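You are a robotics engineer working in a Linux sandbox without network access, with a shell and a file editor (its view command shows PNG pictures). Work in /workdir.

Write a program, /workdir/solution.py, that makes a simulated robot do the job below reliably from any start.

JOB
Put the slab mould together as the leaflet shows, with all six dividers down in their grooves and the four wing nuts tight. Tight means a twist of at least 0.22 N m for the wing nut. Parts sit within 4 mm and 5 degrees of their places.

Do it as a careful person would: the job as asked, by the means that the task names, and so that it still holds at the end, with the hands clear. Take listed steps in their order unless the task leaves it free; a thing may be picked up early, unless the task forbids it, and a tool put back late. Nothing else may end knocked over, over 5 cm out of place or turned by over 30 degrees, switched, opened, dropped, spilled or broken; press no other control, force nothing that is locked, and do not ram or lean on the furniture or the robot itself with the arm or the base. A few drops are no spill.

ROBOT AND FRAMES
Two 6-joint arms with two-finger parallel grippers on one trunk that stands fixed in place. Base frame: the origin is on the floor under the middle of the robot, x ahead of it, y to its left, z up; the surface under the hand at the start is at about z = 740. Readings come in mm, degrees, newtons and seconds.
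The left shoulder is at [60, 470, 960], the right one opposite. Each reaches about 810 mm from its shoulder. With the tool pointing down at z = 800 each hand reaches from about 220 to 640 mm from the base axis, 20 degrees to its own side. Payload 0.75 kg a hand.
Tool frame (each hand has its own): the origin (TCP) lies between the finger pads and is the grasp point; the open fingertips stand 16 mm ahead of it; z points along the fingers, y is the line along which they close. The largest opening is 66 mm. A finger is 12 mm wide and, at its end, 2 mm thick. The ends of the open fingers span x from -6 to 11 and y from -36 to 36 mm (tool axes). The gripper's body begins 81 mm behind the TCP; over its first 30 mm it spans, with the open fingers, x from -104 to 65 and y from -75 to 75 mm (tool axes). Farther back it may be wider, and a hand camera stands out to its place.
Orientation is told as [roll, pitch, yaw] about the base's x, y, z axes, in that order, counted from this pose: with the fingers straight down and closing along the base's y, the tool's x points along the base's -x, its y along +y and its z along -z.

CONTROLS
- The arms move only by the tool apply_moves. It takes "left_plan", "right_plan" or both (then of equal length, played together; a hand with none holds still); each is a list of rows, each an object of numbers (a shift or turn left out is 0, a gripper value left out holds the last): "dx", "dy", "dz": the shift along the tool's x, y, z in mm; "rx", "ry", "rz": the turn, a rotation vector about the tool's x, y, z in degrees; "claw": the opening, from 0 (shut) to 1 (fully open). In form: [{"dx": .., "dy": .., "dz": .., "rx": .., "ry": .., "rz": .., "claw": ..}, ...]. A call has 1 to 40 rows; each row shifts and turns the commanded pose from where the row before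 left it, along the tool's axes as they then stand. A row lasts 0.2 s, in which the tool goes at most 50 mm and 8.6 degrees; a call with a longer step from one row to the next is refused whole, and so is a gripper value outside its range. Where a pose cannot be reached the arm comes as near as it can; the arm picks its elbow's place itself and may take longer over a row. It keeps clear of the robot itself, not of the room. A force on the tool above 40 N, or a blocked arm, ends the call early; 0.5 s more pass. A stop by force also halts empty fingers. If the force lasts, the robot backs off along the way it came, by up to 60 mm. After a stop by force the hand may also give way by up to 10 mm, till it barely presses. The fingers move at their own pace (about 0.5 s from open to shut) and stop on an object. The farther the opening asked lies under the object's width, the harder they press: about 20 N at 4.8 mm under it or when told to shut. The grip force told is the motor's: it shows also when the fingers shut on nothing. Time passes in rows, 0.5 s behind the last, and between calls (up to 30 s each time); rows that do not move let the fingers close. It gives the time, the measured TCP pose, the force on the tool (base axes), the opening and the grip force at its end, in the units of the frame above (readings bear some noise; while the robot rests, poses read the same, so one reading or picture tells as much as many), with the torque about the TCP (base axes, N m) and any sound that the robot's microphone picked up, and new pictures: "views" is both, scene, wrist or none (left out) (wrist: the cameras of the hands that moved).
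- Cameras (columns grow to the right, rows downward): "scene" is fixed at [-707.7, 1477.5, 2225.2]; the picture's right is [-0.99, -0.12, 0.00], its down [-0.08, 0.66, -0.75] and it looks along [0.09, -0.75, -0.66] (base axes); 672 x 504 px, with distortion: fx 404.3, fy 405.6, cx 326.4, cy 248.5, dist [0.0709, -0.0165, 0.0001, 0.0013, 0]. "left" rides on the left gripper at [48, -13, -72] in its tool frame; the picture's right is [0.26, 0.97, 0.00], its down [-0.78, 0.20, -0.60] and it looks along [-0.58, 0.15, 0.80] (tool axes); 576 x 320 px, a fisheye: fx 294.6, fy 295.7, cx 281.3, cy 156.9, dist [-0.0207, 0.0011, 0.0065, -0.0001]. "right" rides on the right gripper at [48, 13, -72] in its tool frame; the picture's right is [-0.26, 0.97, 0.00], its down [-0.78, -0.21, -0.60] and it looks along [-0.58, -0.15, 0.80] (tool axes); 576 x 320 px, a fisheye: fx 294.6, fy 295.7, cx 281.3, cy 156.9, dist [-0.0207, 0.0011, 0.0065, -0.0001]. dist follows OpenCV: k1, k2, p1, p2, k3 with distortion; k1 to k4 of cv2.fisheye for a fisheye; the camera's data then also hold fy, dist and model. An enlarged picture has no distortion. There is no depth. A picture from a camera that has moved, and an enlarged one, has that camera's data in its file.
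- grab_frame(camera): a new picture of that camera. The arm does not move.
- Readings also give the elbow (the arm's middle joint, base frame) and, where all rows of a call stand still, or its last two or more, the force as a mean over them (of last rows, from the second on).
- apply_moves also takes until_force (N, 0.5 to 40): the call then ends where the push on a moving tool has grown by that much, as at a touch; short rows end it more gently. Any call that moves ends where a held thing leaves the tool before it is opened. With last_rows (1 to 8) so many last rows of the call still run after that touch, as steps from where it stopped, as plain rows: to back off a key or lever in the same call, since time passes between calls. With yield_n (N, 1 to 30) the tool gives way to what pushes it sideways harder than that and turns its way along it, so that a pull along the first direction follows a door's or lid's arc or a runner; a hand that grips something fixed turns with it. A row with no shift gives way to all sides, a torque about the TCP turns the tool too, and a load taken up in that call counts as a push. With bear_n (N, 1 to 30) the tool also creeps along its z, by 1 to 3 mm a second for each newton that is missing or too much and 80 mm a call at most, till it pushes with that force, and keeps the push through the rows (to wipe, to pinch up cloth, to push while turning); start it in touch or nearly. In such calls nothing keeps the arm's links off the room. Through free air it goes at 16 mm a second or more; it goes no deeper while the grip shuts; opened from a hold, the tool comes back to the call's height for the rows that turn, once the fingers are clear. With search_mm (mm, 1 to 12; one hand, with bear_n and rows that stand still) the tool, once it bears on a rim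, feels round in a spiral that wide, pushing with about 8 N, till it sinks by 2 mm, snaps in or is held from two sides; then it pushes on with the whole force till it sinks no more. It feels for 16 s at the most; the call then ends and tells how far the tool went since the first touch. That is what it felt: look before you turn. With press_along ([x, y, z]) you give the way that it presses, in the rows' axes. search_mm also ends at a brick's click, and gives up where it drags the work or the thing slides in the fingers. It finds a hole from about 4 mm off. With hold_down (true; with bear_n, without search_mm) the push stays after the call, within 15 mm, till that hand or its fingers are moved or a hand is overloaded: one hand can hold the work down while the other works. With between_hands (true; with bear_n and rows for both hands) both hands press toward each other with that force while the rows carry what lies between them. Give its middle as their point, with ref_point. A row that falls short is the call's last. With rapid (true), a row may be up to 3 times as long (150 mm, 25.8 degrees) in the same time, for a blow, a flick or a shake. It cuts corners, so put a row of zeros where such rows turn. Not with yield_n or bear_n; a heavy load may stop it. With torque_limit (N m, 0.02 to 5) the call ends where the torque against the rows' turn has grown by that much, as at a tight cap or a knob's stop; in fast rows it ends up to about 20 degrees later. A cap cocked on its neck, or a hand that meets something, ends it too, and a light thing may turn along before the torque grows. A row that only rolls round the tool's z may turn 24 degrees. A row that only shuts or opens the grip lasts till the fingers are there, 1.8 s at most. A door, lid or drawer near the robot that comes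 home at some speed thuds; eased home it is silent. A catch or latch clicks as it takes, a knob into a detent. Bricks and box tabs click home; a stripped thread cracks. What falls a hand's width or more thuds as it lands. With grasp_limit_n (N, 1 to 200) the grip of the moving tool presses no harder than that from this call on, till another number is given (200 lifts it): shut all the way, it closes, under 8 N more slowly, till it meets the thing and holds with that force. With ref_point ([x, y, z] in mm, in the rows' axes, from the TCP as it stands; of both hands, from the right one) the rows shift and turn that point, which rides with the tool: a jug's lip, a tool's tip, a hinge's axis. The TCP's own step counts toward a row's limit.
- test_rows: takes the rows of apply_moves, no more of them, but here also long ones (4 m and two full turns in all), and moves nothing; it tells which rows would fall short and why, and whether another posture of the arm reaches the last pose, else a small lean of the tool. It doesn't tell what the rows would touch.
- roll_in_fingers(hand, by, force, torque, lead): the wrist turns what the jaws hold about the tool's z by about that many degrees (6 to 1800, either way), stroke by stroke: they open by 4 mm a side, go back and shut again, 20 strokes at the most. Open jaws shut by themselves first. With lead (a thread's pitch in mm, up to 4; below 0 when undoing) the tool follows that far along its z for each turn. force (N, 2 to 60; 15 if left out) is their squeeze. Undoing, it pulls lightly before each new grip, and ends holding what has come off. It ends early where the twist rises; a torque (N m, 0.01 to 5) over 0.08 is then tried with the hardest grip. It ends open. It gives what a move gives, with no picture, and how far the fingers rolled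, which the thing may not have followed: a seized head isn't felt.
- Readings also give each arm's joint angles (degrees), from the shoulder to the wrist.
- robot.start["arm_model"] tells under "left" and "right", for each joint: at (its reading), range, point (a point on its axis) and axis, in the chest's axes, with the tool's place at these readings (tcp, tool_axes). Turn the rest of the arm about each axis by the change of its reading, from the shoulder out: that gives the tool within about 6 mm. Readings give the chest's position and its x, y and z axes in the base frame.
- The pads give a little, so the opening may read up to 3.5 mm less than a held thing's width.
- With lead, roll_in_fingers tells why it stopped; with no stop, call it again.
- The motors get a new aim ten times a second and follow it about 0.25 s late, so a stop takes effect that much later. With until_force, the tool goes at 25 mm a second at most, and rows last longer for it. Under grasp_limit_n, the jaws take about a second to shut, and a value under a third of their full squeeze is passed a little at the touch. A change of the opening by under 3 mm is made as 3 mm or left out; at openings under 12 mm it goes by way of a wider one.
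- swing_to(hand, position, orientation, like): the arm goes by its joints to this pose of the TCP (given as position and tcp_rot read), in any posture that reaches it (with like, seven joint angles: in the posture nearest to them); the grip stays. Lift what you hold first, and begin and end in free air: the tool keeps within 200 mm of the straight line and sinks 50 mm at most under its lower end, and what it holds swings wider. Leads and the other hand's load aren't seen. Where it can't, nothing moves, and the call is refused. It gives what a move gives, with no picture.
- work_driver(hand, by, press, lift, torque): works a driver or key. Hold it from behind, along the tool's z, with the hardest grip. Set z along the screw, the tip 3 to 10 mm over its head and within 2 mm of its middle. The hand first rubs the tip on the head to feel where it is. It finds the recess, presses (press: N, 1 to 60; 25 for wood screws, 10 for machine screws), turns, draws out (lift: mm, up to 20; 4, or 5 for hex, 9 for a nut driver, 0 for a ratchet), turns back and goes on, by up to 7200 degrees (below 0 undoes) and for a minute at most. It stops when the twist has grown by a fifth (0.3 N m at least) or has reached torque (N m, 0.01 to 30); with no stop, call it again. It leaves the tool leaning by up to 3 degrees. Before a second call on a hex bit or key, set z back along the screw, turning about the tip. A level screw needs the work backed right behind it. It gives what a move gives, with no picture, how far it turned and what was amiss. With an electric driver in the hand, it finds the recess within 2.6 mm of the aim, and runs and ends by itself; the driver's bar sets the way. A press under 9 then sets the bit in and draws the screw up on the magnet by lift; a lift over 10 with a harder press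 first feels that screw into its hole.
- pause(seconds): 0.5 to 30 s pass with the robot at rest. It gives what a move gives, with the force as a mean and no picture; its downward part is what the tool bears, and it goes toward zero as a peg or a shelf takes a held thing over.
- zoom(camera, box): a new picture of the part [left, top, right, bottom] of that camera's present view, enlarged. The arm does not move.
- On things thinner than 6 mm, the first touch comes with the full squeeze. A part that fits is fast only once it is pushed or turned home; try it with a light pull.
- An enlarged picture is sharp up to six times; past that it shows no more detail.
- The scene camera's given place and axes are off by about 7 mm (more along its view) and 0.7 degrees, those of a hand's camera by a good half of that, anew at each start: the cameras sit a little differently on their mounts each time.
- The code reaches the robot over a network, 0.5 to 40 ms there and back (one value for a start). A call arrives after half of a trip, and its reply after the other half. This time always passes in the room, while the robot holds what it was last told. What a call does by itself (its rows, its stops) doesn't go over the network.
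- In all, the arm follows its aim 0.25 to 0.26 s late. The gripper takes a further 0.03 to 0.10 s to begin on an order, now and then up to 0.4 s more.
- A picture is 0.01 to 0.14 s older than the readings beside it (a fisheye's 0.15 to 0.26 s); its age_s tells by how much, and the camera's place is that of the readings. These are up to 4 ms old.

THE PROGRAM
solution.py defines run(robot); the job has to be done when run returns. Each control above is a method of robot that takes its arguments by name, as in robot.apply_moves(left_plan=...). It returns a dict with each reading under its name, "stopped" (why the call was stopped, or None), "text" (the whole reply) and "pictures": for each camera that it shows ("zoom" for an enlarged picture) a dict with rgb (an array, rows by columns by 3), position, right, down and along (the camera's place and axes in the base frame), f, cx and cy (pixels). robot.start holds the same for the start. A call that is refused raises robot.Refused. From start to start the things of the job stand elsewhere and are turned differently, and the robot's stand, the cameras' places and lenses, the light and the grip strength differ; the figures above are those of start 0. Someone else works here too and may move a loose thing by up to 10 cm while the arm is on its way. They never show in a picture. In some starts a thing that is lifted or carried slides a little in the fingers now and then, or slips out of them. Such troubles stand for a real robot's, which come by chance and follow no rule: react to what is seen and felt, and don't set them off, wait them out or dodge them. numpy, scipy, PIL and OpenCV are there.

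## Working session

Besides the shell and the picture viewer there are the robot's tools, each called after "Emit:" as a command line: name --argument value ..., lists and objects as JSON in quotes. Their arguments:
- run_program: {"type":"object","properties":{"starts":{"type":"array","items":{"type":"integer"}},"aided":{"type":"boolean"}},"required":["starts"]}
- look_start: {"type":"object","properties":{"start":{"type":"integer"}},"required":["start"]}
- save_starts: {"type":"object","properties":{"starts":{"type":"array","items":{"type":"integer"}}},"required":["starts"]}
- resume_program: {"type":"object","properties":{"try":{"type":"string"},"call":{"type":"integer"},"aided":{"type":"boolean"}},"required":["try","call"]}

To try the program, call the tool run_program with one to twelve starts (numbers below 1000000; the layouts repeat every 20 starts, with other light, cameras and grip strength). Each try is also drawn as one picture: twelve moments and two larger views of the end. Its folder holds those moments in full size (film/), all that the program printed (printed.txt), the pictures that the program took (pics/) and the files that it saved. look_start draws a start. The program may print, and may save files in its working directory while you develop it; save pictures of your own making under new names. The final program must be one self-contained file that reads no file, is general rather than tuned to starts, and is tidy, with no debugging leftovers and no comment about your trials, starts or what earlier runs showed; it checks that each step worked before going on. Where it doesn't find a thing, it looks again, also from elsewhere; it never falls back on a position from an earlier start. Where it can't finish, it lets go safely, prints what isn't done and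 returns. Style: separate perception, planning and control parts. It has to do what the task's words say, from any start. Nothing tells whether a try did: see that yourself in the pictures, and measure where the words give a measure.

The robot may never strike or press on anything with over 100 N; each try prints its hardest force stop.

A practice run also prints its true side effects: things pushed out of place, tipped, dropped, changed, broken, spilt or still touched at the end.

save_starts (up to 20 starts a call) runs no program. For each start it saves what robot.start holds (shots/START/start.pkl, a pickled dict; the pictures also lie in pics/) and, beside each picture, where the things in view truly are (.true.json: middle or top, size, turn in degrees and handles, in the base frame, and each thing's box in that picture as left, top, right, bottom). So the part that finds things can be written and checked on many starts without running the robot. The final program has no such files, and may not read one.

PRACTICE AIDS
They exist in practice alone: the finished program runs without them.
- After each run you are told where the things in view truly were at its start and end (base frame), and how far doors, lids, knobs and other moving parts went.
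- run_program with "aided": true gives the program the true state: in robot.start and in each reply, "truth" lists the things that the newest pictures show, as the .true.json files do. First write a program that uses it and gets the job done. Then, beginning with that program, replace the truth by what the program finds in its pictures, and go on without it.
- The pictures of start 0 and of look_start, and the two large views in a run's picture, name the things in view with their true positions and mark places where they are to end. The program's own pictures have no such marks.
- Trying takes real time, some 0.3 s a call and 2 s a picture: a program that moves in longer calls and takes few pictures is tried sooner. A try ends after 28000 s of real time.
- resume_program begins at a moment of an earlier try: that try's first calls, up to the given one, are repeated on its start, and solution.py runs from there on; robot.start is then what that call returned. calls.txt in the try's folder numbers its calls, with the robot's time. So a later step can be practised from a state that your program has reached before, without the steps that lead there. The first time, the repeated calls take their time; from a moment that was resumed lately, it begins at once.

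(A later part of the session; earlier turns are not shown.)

```bash
cd /workdir; cat src/a_common.py src/b_shapes.py src/c_arm.py src/d_belief.py
```

```text
"""Assemble the slab mould with two arms.

The file has five parts: geometry (poses, meshes, the arms), perception (a joint
estimate of the things and of the arms' errors, fed by edges in the pictures),
planning (grips, reach, clearance), control (moves and skills) and the job.
Lengths are in mm and angles in degrees throughout.
"""
import copy
import itertools

import cv2
import numpy as np
from scipy import ndimage
from scipy.spatial.transform import Rotation

# ----------------------------------------------------------------------------
# Geometry: poses
# ----------------------------------------------------------------------------

HANDS = ("left", "right")
OTHER = {"left": "right", "right": "left"}
RAD = np.pi / 180
UP = np.array([0.0, 0.0, 1.0])


def shift(x=0.0, y=0.0, z=0.0):
    T = np.eye(4)
    T[:3, 3] = x, y, z
    return T


def _turn(i, j, angle):
    T = np.eye(4)
    T[i, i] = T[j, j] = np.cos(angle * RAD)
    T[j, i] = np.sin(angle * RAD)
    T[i, j] = -T[j, i]
    return T


def rot_x(angle):
    return _turn(1, 2, angle)


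def rot_y(angle):
    return _turn(2, 0, angle)


def rot_z(angle):
    return _turn(0, 1, angle)


def inv(T):
    out = np.eye(4)
    out[:3, :3] = T[:3, :3].T
    out[:3, 3] = -T[:3, :3].T @ T[:3, 3]
    return out


def to_pose(v):
    """The pose for a shift and a rotation vector."""
    T = shift(*v[:3])
    T[:3, :3] = cv2.Rodrigues(np.asarray(v[3:], float) * RAD)[0]
    return T


def to_vector(T):
    return np.r_[T[:3, 3], Rotation.from_matrix(T[:3, :3]).as_rotvec(degrees=True)]


def apply(T, points):
    return np.asarray(points, float) @ T[:3, :3].T + T[:3, 3]


def blend(A, B, share):
    """The pose that lies this share of the way from A to B."""
    return A @ to_pose(to_vector(inv(A) @ B) * share)


def turn_about(point, vector):
    """The rotation by a rotation vector about a point."""
    return shift(*point) @ to_pose(np.r_[0, 0, 0, vector]) @ shift(*-np.asarray(point))


def adjoint(T):
    """Maps a small motion in the frame T to a twist about the world's origin."""
    R, t = T[:3, :3], T[:3, 3]
    A = np.zeros((6, 6))
    A[:3, :3] = R
    A[:3, 3:] = np.cross(t, R.T).T * RAD
    A[3:, 3:] = R * RAD
    return A


def norm(v):
    return np.linalg.norm(v, axis=-1)


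def unit(v):
    v = np.asarray(v, float)
    return v / (norm(v)[..., None] + 1e-12)


def wrap(angle, period=360.0):
    return (angle + period / 2) % period - period / 2


def yaw_of(T):
    return np.arctan2(T[1, 0], T[0, 0]) / RAD


def bearing(start, end):
    return np.arctan2(end[1] - start[1], end[0] - start[0]) / RAD


def angle_between(a, b):
    return np.arccos(np.clip(unit(a) @ unit(b), -1, 1)) / RAD


def tilt_of(T):
    return angle_between(T[:3, 2], UP)


def planar(x, y, z, yaw):
    return shift(x, y, z) @ rot_z(yaw)


# ----------------------------------------------------------------------------
# Geometry: the things as meshes
# ----------------------------------------------------------------------------

TABLE_Z = 740.0
BASE_SIZE = (320.0, 226.0, 18.0)
STUD_U, STUD_V, STUD_TOP = 139.0, 95.0, 80.0
HEIGHT = 50.0
MOULD_TOP = BASE_SIZE[2] + HEIGHT
HOLDER_FLOOR = 10.0
END_U = 119.0
LONG_V = 29.0
SHORT_U = (-69.0, -23.0, 23.0, 69.0)
GROOVE_DEPTH, END_GROOVE, GROOVE = 6.0, 13.5, 5.5
SLOT, SLOT_DEPTH, LEAD_IN, CORNER = 5.8, 25.7, 2.0, 2.0
LENGTH = {"side": 304.0, "end": 179.0, "long": 235.0, "short": 179.0}
THICKNESS = {"side": 20.0, "end": 12.0, "long": 4.0, "short": 4.0}
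LOOSE = (*LENGTH, "nut")
HUB_RADIUS, HUB_HEIGHT, BORE_RADIUS, WING_THICKNESS, WING_SPAN = 8.5, 12.0, 3.25, 5.7, 40.0
WING = [(6.0, 2.6), (13.8, 4.4), (19.8, 12.0), (19.8, 20.2), (18.8, 22.7), (16.5, 23.8), (12.2, 23.8), (10.0, 22.6),
        (6.0, 12.0)]
NUT_MIDDLE = np.array([0.0, 0.0, 12.0])
TIP_Z = 15.5
MAX_GAP = 66.0

# Colour of an upward face, and how much darker (in log brightness) an upright one is.
MATERIALS = {
    "table": ((135, 148, 150), 0.0),
    "base": ((238, 208, 135), 0.6),
    "holder": ((205, 172, 102), 0.45),
    "side": ((250, 218, 135), 0.7),
    "sink": ((200, 170, 95), 0.0),
    "end": ((188, 138, 92), 0.6),
    "long": ((245, 243, 238), 0.45),
    "short": ((120, 165, 198), 0.65),
    "steel": ((150, 140, 118), 0.0),
    "nut": ((58, 60, 63), 0.0),
    "bore": ((22, 20, 18), 0.0),
    "robot": ((38, 36, 34), 0.0),
}


def tones(rgb, floor=12.0):
    """Log brightness, red against green and blue against both."""
    r, g, b = np.moveaxis(np.log(np.asarray(rgb, np.float32) + np.float32(floor)), -1, 0)
    return np.stack([0.3 * r + 0.55 * g + 0.15 * b, r - g, b - (r + g) / 2], -1)


def triangulate(ring):
    """Ear clipping of a flat ring of points."""
    normal = np.cross(ring, np.roll(ring, -1, 0)).sum(0)
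    left, out = list(range(len(ring))), []
    while len(left) > 2:
        for k in range(len(left)):
            ear = [left[k - 1], left[k], left[(k + 1) % len(left)]]
            a, b, c = ring[ear]
            rest = ring[[i for i in left if i not in ear]]
            sides = [np.cross(q - p, rest - p) @ normal > -1e-6 for p, q in ((a, b), (b, c), (c, a))]
            if np.cross(b - a, c - b) @ normal > 1e-6 and not np.all(sides, 0).any():
                out.append(ear)
                left.pop(k)
                break
        else:
            break
    return out


class Mesh:
    """Triangles that hide and collide, and edges that are looked for in pictures."""

    def __init__(self):
        self.tris, self.tri_look, self.edges, self.solids = [], [], [], []

    def loft(self, low, high, material, blur=0.05, solid=True):
        """Add the solid between two rings. blur: how ill-defined its edges are (None: not sought)."""
        low, high = np.array(low, float), np.array(high, float)
        if np.cross(low, np.roll(low, -1, 0)).sum(0) @ (high - low).mean(0) < 0:
            low, high = low[::-1], high[::-1]
        low2, high2 = np.roll(low, -1, 0), np.roll(high, -1, 0)
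        wall = unit(np.cross(high2 - low, high - low2))
        cap = unit(np.cross(low, low2).sum(0))
        ears = np.array(triangulate(low))
        tris = [*np.stack([low, low2, high2], 1), *np.stack([low, high2, high], 1),
                *high[ears], *low[ears[:, ::-1]]]
        colour, shade = MATERIALS[material]
        self.tris += tris
        self.tri_look += [np.r_[tones(colour), shade]] * len(tris)
        if blur is not None:
            for i in range(len(low)):
                self.edges += [(low[i], low2[i], wall[i], -cap, blur), (high[i], high2[i], wall[i], cap, blur),
                               (low[i], high[i], wall[i], wall[i - 1], blur)]
        if solid:
            both = np.r_[low, high]
            self.solids.append((both.min(0), both.max(0)))
        return self

    def upright(self, outline, z0, z1, material, **how):
        return self.loft([(x, y, z0) for x, y in outline], [(x, y, z1) for x, y in outline], material, **how)

    def plate(self, outline, thickness, material, **how):
        return self.loft([(x, -thickness / 2, z) for x, z in outline],
                         [(x, thickness / 2, z) for x, z in outline], material, **how)

    def box(self, xs, ys, zs, material, **how):
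        return self.upright(rectangle(xs, ys), *zs, material, **how)

    def done(self):
        self.tris, self.tri_look = np.array(self.tris), np.array(self.tri_look)
        self.normals = unit(np.cross(self.tris[:, 1] - self.tris[:, 0], self.tris[:, 2] - self.tris[:, 0]))
        corners = self.tris.reshape(-1, 3)
        self.low, self.high = corners.min(0), corners.max(0)
        self.centre, self.radius = (self.low + self.high) / 2, norm(self.high - self.low) / 2
        self.solids = np.array(self.solids)
        rows = [np.zeros((0, 15))]
        for index, (a, b, n0, n1, blur) in enumerate(self.edges):
            count = max(1, int(norm(b - a) / 1.2))
            share = (np.arange(count)[:, None] + 0.5) / count
            rows.append(np.c_[a + share * (b - a), np.tile(np.r_[(b - a) / count, n0, n1, blur, index], (count, 1)),
                              np.arange(count) - count // 2])
        self.samples = np.concatenate(rows)
        return self


def rectangle(xs, ys):
    return [(xs[0], ys[0]), (xs[1], ys[0]), (xs[1], ys[1]), (xs[0], ys[1])]


def circle(x, y, radius, count=20):
    angles = (np.arange(count) + 0.5) * 2 * np.pi / count
    return np.c_[x + radius * np.cos(angles), y + radius * np.sin(angles)]


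def wall_mesh(kind, grooves):
    """A wall along x that stands on z = 0, with its grooves (place, width) towards +y."""
    a, b = LENGTH[kind] / 2, THICKNESS[kind] / 2
    outline = [(a, b), (a, -b), (-a, -b), (-a, b)]
    for x, width in sorted(grooves):
        outline += [(x - width / 2, b), (x - width / 2, b - GROOVE_DEPTH),
                    (x + width / 2, b - GROOVE_DEPTH), (x + width / 2, b)]
    mesh = Mesh().upright(outline, 0, HEIGHT, kind)
    if kind == "side":
        for x in (-STUD_U, STUD_U):
            mesh.upright(circle(x, 0, 5.6), HEIGHT - 0.5, HEIGHT + 0.01, "sink", blur=0.1, solid=False)
    return mesh.done()


def divider_mesh(kind, slots, open_at_top):
    a = LENGTH[kind] / 2
    outline = [(a - CORNER, 0), (a, CORNER), (a, HEIGHT - CORNER), (a - CORNER, HEIGHT), (CORNER - a, HEIGHT),
               (-a, HEIGHT - CORNER), (-a, CORNER), (CORNER - a, 0)]
    for x in sorted(slots):
        w = SLOT / 2
        outline += [(x - w - LEAD_IN, 0), (x - w, 1.5 * LEAD_IN), (x - w, SLOT_DEPTH),
                    (x + w, SLOT_DEPTH), (x + w, 1.5 * LEAD_IN), (x + w + LEAD_IN, 0)]
    if open_at_top:
        outline = [(x, HEIGHT - z) for x, z in outline]
    return Mesh().plate(outline, THICKNESS[kind], kind).done()


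STUDS = [(u * STUD_U, v * STUD_V) for u in (-1, 1) for v in (-1, 1)]


def base_mesh():
    a, b, top = BASE_SIZE[0] / 2, BASE_SIZE[1] / 2, BASE_SIZE[2]
    mesh = Mesh().box((-a, a), (-b, b), (0, top), "base", blur=0.2)
    for u, v in STUDS:
        mesh.upright(circle(u, v, 3.0, 12), top, STUD_TOP - 1.0, "steel", blur=0.15)
    return mesh.done()


def holder_mesh(size, slots, ribs):
    """A floor with ribs across it that leave a gap for each part."""
    a, b = size[0] / 2, size[1] / 2
    mesh = Mesh().box((-a, a), (-b, b), (0, HOLDER_FLOOR), "holder", blur=0.25)
    bounds = sorted([-b, b] + [y + sign * (THICKNESS[kind] / 2 + 1) for kind, _, y in slots for sign in (-1, 1)])
    for x, ys in itertools.product(ribs, zip(bounds[::2], bounds[1::2])):
        mesh.box((x - 7, x + 7), ys, (HOLDER_FLOOR, 24.0), "holder", blur=None)
    return mesh.done()


def nut_mesh():
    mesh = Mesh().upright(circle(0, 0, HUB_RADIUS), 0, HUB_HEIGHT, "nut", blur=0.1)
    mesh.upright(circle(0, 0, BORE_RADIUS, 16), -0.01, HUB_HEIGHT + 0.01, "bore", blur=0.1, solid=False)
    for sign in (-1, 1):
        mesh.plate([(sign * x, z) for x, z in WING], WING_THICKNESS, "nut", blur=0.25)
    return mesh.done()


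# Sections of a finger: tool z, x from and to, inner and outer face from the half opening.
FINGER = [(TIP_Z, -1.9, 7.8, 0.0, 1.3), (-27.5, -17.0, 16.9, 4.2, 19.6), (-58.0, -28.0, 33.0, 6.5, 26.0)]
KNUCKLE = [((16, 31), (12, 27), (-58, -47)), ((-28, 33), (6.5, 34), (-76, -58))]
# Boxes of the gripper's rail, body, bracket and camera.
PALM = [((-24, 28), (-76, 76), (-102, -76)), ((-26, 30), (-26, 26), (-215, -102)),
        ((-106, -26), (-26, 26), (-145, -92)), ((28, 67), (-34, 34), (-111, -65))]


def finger_mesh(sign):
    rings = [[(x, sign * y, z) for x, y in rectangle((x0, x1), (y0, y1))] for z, x0, x1, y0, y1 in FINGER]
    mesh = Mesh().loft(rings[0], rings[1], "robot", blur=0.1).loft(rings[1], rings[2], "robot", blur=None)
    for xs, ys, zs in KNUCKLE:
        mesh.box(xs, sign * np.array(ys), zs, "robot", blur=None)
    return mesh.done()


def palm_mesh():
    mesh = Mesh()
    for xs, ys, zs in PALM:
        mesh.box(xs, ys, zs, "robot", blur=None)
    return mesh.done()


def build_meshes():
    return {
        "base": base_mesh(),
        "side": wall_mesh("side", [(-END_U, END_GROOVE), (END_U, END_GROOVE)] + [(u, GROOVE) for u in SHORT_U]),
        "end": wall_mesh("end", [(-LONG_V, GROOVE), (LONG_V, GROOVE)]),
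        "long": divider_mesh("long", SHORT_U, True),
        "short": divider_mesh("short", (-LONG_V, LONG_V), False),
        "nut": nut_mesh(),
        "wall holder": holder_mesh(WALL_HOLDER, WALL_SLOTS, (-5, 115)),
        "divider holder": holder_mesh(DIVIDER_HOLDER, DIVIDER_SLOTS, (-48, 48)),
        "finger+": finger_mesh(1),
        "finger-": finger_mesh(-1),
        "palm": palm_mesh(),
        "forearm": Mesh().box((-45, 45), (-45, 45), (-40, 350), "robot", blur=None).done(),
    }


# The holders' frames have x along the parts that stand in them. Slots: kind and place.
WALL_HOLDER, DIVIDER_HOLDER = (310.0, 190.0), (245.0, 236.0)
WALL_SLOTS = [("end", 55.0, -70.0), ("end", 55.0, -26.0), ("side", 0.0, 20.0), ("side", 0.0, 70.0)]
DIVIDER_SLOTS = [(kind, 0.0, y) for kind, y in zip(["long"] * 2 + ["short"] * 4, range(100, -101, -40))]

SLOTS = {"base": [], "wall holder": WALL_SLOTS, "divider holder": DIVIDER_SLOTS}

MESHES = build_meshes()


# ----------------------------------------------------------------------------
# Geometry: the arms
# ----------------------------------------------------------------------------

TOOL_DOWN = rot_y(180)
COMPLIANCE = 1 / (np.array([75.0, 480.0, 400.0, 40.0, 90.0, 11.0]) * RAD)


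def read_pose(reply, hand):
    roll, pitch, yaw = reply[hand + "_tcp_rot"]
    return shift(*reply[hand + "_position"]) @ rot_z(yaw) @ rot_y(pitch) @ rot_x(roll) @ TOOL_DOWN


def tool_pose(point, heading, lean=0.0):
    """The tool with its camera looking along a heading, the fingers leaning that way by lean."""
    return shift(*point) @ rot_z(heading) @ rot_y(-lean) @ TOOL_DOWN


class Arm:
    """Waist, shoulder and elbow, then a spherical wrist."""

    def __init__(self, start, hand):
        model = start["arm_model"][hand]
        points = np.array(model["point"]) + np.round(start["chest position"])
        self.shoulder = points[1]
        self.mirror = np.sign(model["axis"][0][2])
        upper = points[3] - points[1]
        self.upper, self.fore = norm(upper), norm(points[5] - points[3])
        self.tool = norm(np.subtract(model["tcp"], model["point"][5]))
        heading = rot_z(self.mirror * model["at"][0])[:3, 0]
        self.crook = np.arctan2(upper @ heading, upper[2]) / RAD - model["at"][1]
        self.low, self.high = np.delete(np.array(model["range"]), 2, 0).T
        self.reach = self.upper + self.fore
        self.hand = hand

    def read(self, reply):
        """The joint readings, refined by the finer reading of the tool's pose."""
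        q = np.delete(np.array(reply[self.hand + "_joint angles"], float), 2)
        T = self.forward(q)
        J = np.linalg.solve(adjoint(T), self.twists(q))
        miss = to_vector(inv(T) @ read_pose(reply, self.hand))
        return q + np.linalg.solve(J.T @ J + 0.02 * np.eye(6), J.T @ miss)

    def frames(self, q):
        """The frame behind each joint, and the tool's."""
        waist = shift(*self.shoulder) @ rot_z(self.mirror * q[0])
        upper = waist @ rot_y(q[1] + self.crook)
        fore = upper @ shift(z=self.upper) @ rot_y(q[2] - self.crook)
        roll = fore @ shift(z=self.fore) @ rot_z(self.mirror * q[3])
        wrist = roll @ rot_y(q[4])
        return waist, upper, fore, roll, wrist, wrist @ rot_z(self.mirror * q[5]) @ shift(z=self.tool)

    def forward(self, q):
        return self.frames(q)[-1]

    def twists(self, q):
        """The tool's twist about the world's origin for a degree of each joint."""
        frames = np.array(self.frames(q))
        axes = np.array([T[:3, 1] if k in (1, 2, 4) else self.mirror * T[:3, 2] for k, T in enumerate(frames)])
        return np.r_[np.cross(frames[:, :3, 3], axes).T, axes.T] * RAD

    def stretch(self, T):
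        """How far the wrist is from the shoulder."""
        return norm(T[:3, 3] - self.tool * T[:3, 2] - self.shoulder)

    def inverse(self, T):
        """Joint angles with the elbow up and the wrist bent down; None beyond reach."""
        w = T[:3, 3] - self.tool * T[:3, 2] - self.shoulder
        cosine = (w @ w - self.upper ** 2 - self.fore ** 2) / (2 * self.upper * self.fore)
        if abs(cosine) >= 1:
            return None
        bend = np.arccos(cosine)
        heading = np.arctan2(w[1], w[0]) / RAD
        lean = (np.arctan2(np.hypot(w[0], w[1]), w[2])
                - np.arctan2(self.fore * np.sin(bend), self.upper + self.fore * cosine)) / RAD
        M = (rot_z(heading) @ rot_y(lean + bend / RAD))[:3, :3].T @ T[:3, :3]
        return np.array([self.mirror * heading, lean - self.crook, bend / RAD + self.crook,
                         self.mirror * np.arctan2(M[1, 2], M[0, 2]) / RAD, np.arccos(np.clip(M[2, 2], -1, 1)) / RAD,
                         self.mirror * np.arctan2(M[2, 1], -M[2, 0]) / RAD])

    def yielding(self, q, force):
        """How far the joints give way when the tool exerts this force."""
        if force is None:
            return np.zeros(6)
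        wrench = np.r_[force, np.cross(self.forward(q)[:3, 3], force)]
        return COMPLIANCE * (wrench @ self.twists(q)) / RAD / 1000

    def load(self, q):
        """Gravity's moment on each joint, for a unit weight at each of three places along the arm."""
        frames = self.frames(q)
        places = [frames[2][:3, 3], frames[3][:3, 3], apply(frames[5], (-10, 0, -110))]
        twists = self.twists(q) / RAD
        moments = np.array([-(twists[:3].T + np.cross(twists[3:].T, p))[:, 2] for p in places]) / 300
        moments[0, 2:] = 0
        return moments


# ----------------------------------------------------------------------------
# Perception: what is believed about the things and the arms' errors
# ----------------------------------------------------------------------------

OFFSET_SPREAD = np.array([1.5, 1.5, 1.5, 3.0, 2.5, 3.0])
SAG_MEAN = np.zeros(4)
SAG_SPREAD = np.array([1.0, 1.0, 1.5, 1.5])
SLACK_SPREAD = np.array([0.3, 0.3, 0.3, 0.5, 0.5, 0.5])
MOUNT_SPREAD = (3.0, 3.0, 3.0, 0.4, 0.4, 0.4)


class Body:
    """A thing, its pose in its parent's frame (a body, a hand or None) and its rows in the state."""

    def __init__(self, kind, rows):
        self.kind, self.rows = kind, rows
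        self.mesh = MESHES.get(kind)
        self.parent, self.local, self.known = None, np.eye(4), False


class Belief:
    """One Gaussian over the arms' joint errors, the cameras' mounts and all poses."""

    def __init__(self, start):
        self.arms = {hand: Arm(start, hand) for hand in HANDS}
        self.mean, self.cov = np.zeros(0), np.zeros((0, 0))
        self.bodies, self.rows, self.joints, self.gap = {}, {}, {}, {}
        self.front, self.back = 200.0, 1000.0
        self.failed_grips, self.false_alarms = [], []
        for hand in HANDS:
            self.rows[hand] = self._grow(np.r_[OFFSET_SPREAD, SAG_SPREAD, SLACK_SPREAD])
            self.mean[self.rows[hand][6:10]] = SAG_MEAN
            self.joints[hand] = self.arms[hand].read(start)
            mount = inv(read_pose(start, hand)) @ camera_pose(start["pictures"][hand])
            self.put(hand + " camera", "camera", hand, mount, MOUNT_SPREAD)
            self.put(hand + " palm", "palm", hand, np.eye(4), np.zeros(6))
        self.follow(start)

    def _grow(self, spread):
        rows = len(self.mean) + np.arange(len(spread))
        self.mean = np.r_[self.mean, np.zeros(len(spread))]
        self.cov = np.pad(self.cov, (0, len(spread)))
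        self.cov[rows, rows] = np.square(spread)
        return rows

    def put(self, name, kind, parent, local, spread):
        """Start a body's estimate afresh."""
        if name not in self.bodies:
            self.bodies[name] = Body(kind, self._grow(np.zeros(6)))
        body = self.bodies[name]
        body.parent, body.local, body.known = parent, local, True
        self.cov[body.rows, :] = self.cov[:, body.rows] = 0
        self.cov[body.rows, body.rows] = np.square(spread)

    def put_as_seen(self, name, kind, T, camera, spread):
        """Start the estimate of a thing on a level surface that shares the error of the camera that saw it."""
        self.put(name, kind, None, T, np.zeros(6))
        eye, twist = self.frame(camera)
        ray = (T - eye)[:3, 3]
        moved = twist[:3] + np.cross(twist[3:].T, T[:3, 3]).T
        moved -= np.outer(ray, moved[2] / ray[2])
        change = np.eye(len(self.mean))
        change[self.bodies[name].rows] = np.r_[T[:3, :3].T @ moved, np.outer(T[2, :3], twist[5] / RAD)]
        self.cov = change @ self.cov @ change.T
        self.loosen(name, spread)

    def loosen(self, name, spread, about=(0, 0, 0)):
        """Allow for an unseen motion of the body, in its own axes, that turns it about one of its points."""
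        rows = self.bodies[name].rows
        root = np.linalg.solve(adjoint(np.eye(4)), adjoint(shift(*about))) * spread
        self.cov[np.ix_(rows, rows)] += root @ root.T

    def forget(self, name):
        """Count a body as lost; its pose stays the last one known."""
        self.attach(name, None)
        self.bodies[name].known = False

    def children(self, name):
        return [other for other, body in self.bodies.items() if body.parent == name and body.known]

    def copy(self):
        """A belief of its own, to try an idea on."""
        twin = copy.copy(self)
        twin.mean, twin.cov, twin.joints, twin.gap = self.mean.copy(), self.cov.copy(), {**self.joints}, {**self.gap}
        twin.bodies = {name: copy.copy(body) for name, body in self.bodies.items()}
        return twin

    def adopt(self, twin):
        vars(self).update(vars(twin))

    def attach(self, name, parent):
        """Let the body ride with another parent from now on, where it is."""
        body = self.bodies[name]
        T, twist = self.frame(name)
        above, above_twist = self.frame(parent)
        change = np.eye(len(self.mean))
        change[body.rows] = np.linalg.solve(adjoint(T), twist - above_twist)
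        self.cov = change @ self.cov @ change.T
        body.parent, body.local = parent, inv(above) @ T

    def follow(self, reply):
        """Take new readings: a joint that has moved has a new share of slack."""
        for hand in HANDS:
            q = self.arms[hand].read(reply)
            keep = np.exp(-np.abs(q - self.joints[hand]) / 6.0 - 0.002)
            rows = self.rows[hand][10:]
            self.mean[rows] *= keep
            self.cov[rows, :] *= keep[:, None]
            self.cov[:, rows] *= keep
            self.cov[rows, rows] += (1 - keep ** 2) * SLACK_SPREAD ** 2
            self.joints[hand], self.gap[hand] = q, reply[hand + "_finger_gap"]
            for sign, kind in ((1, "finger+"), (-1, "finger-")):
                self.put(f"{hand} {kind}", kind, hand, shift(y=sign * self.gap[hand] / 2), (0, 0.1, 0, 0, 0, 0))
            frames = self.arms[hand].frames(q)
            self.put(hand + " forearm", "forearm", hand, inv(frames[5]) @ frames[2], np.zeros(6))

    def error_terms(self, hand, q):
        """How the joints' true angles depart from the readings q, per unit of the arm's rows."""
        load = self.arms[hand].load(q)
        sag = np.zeros((6, 4))
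        sag[1:5] = np.diag([0.4 * load[0, 1] + 0.3 * load[1, 1] + 0.5 * load[2, 1],
                            0.4 * load[1, 2] + 0.6 * load[2, 2], 3 * load[2, 3], 3 * load[2, 4]])
        return np.c_[np.eye(6), sag, np.eye(6)]

    def true_joints(self, hand, q):
        return q + self.error_terms(hand, q) @ self.mean[self.rows[hand]]

    def readings_for(self, hand, T):
        """What the joints read when the tool truly has this pose; None beyond reach."""
        true = q = self.arms[hand].inverse(T)
        if true is not None:
            q = 2 * true - self.true_joints(hand, true)
        return q

    def frame(self, name, step=None):
        """World pose of a body or hand, and its twist per unit of each state; step: a trial change."""
        twist = np.zeros((6, len(self.mean)))
        if name is None:
            return np.eye(4), twist
        if name in HANDS:
            rows, q = self.rows[name], self.joints[name]
            terms = self.error_terms(name, q)
            q = q + terms @ (self.mean[rows] + (0 if step is None else step[rows]))
            twist[:, rows] = self.arms[name].twists(q) @ terms
            return self.arms[name].forward(q), twist
        body = self.bodies[name]
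        above, twist = self.frame(body.parent, step)
        T = above @ body.local
        if step is not None:
            T = T @ to_pose(step[body.rows])
        twist[:, body.rows] += adjoint(T)
        return T, twist

    def pose(self, name):
        if name is None:
            return np.eye(4)
        if name in HANDS:
            return self.arms[name].forward(self.true_joints(name, self.joints[name]))
        return self.pose(self.bodies[name].parent) @ self.bodies[name].local

    def doubt(self, name, other=None):
        """Standard deviations of a body's pose against another's, in its own axes."""
        T, twist = self.frame(name)
        J = np.linalg.solve(adjoint(T), twist - self.frame(other)[1])
        return np.sqrt(np.maximum(np.diag(J @ self.cov @ J.T), 0))

    def commit(self, step, cov):
        self.mean += step
        self.cov = (cov + cov.T) / 2
        for body in self.bodies.values():
            body.local = body.local @ to_pose(step[body.rows])
            self.mean[body.rows] = 0

    def carrier(self, name):
        """The hand that a body rides with, if any."""
        while name is not None and name not in HANDS:
            name = self.bodies[name].parent
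        return name

    def visible(self):
        """The bodies with a mesh whose place is known."""
        return [name for name, body in self.bodies.items() if body.known and body.mesh is not None
                and (body.parent not in self.bodies or self.bodies[body.parent].known)]
```

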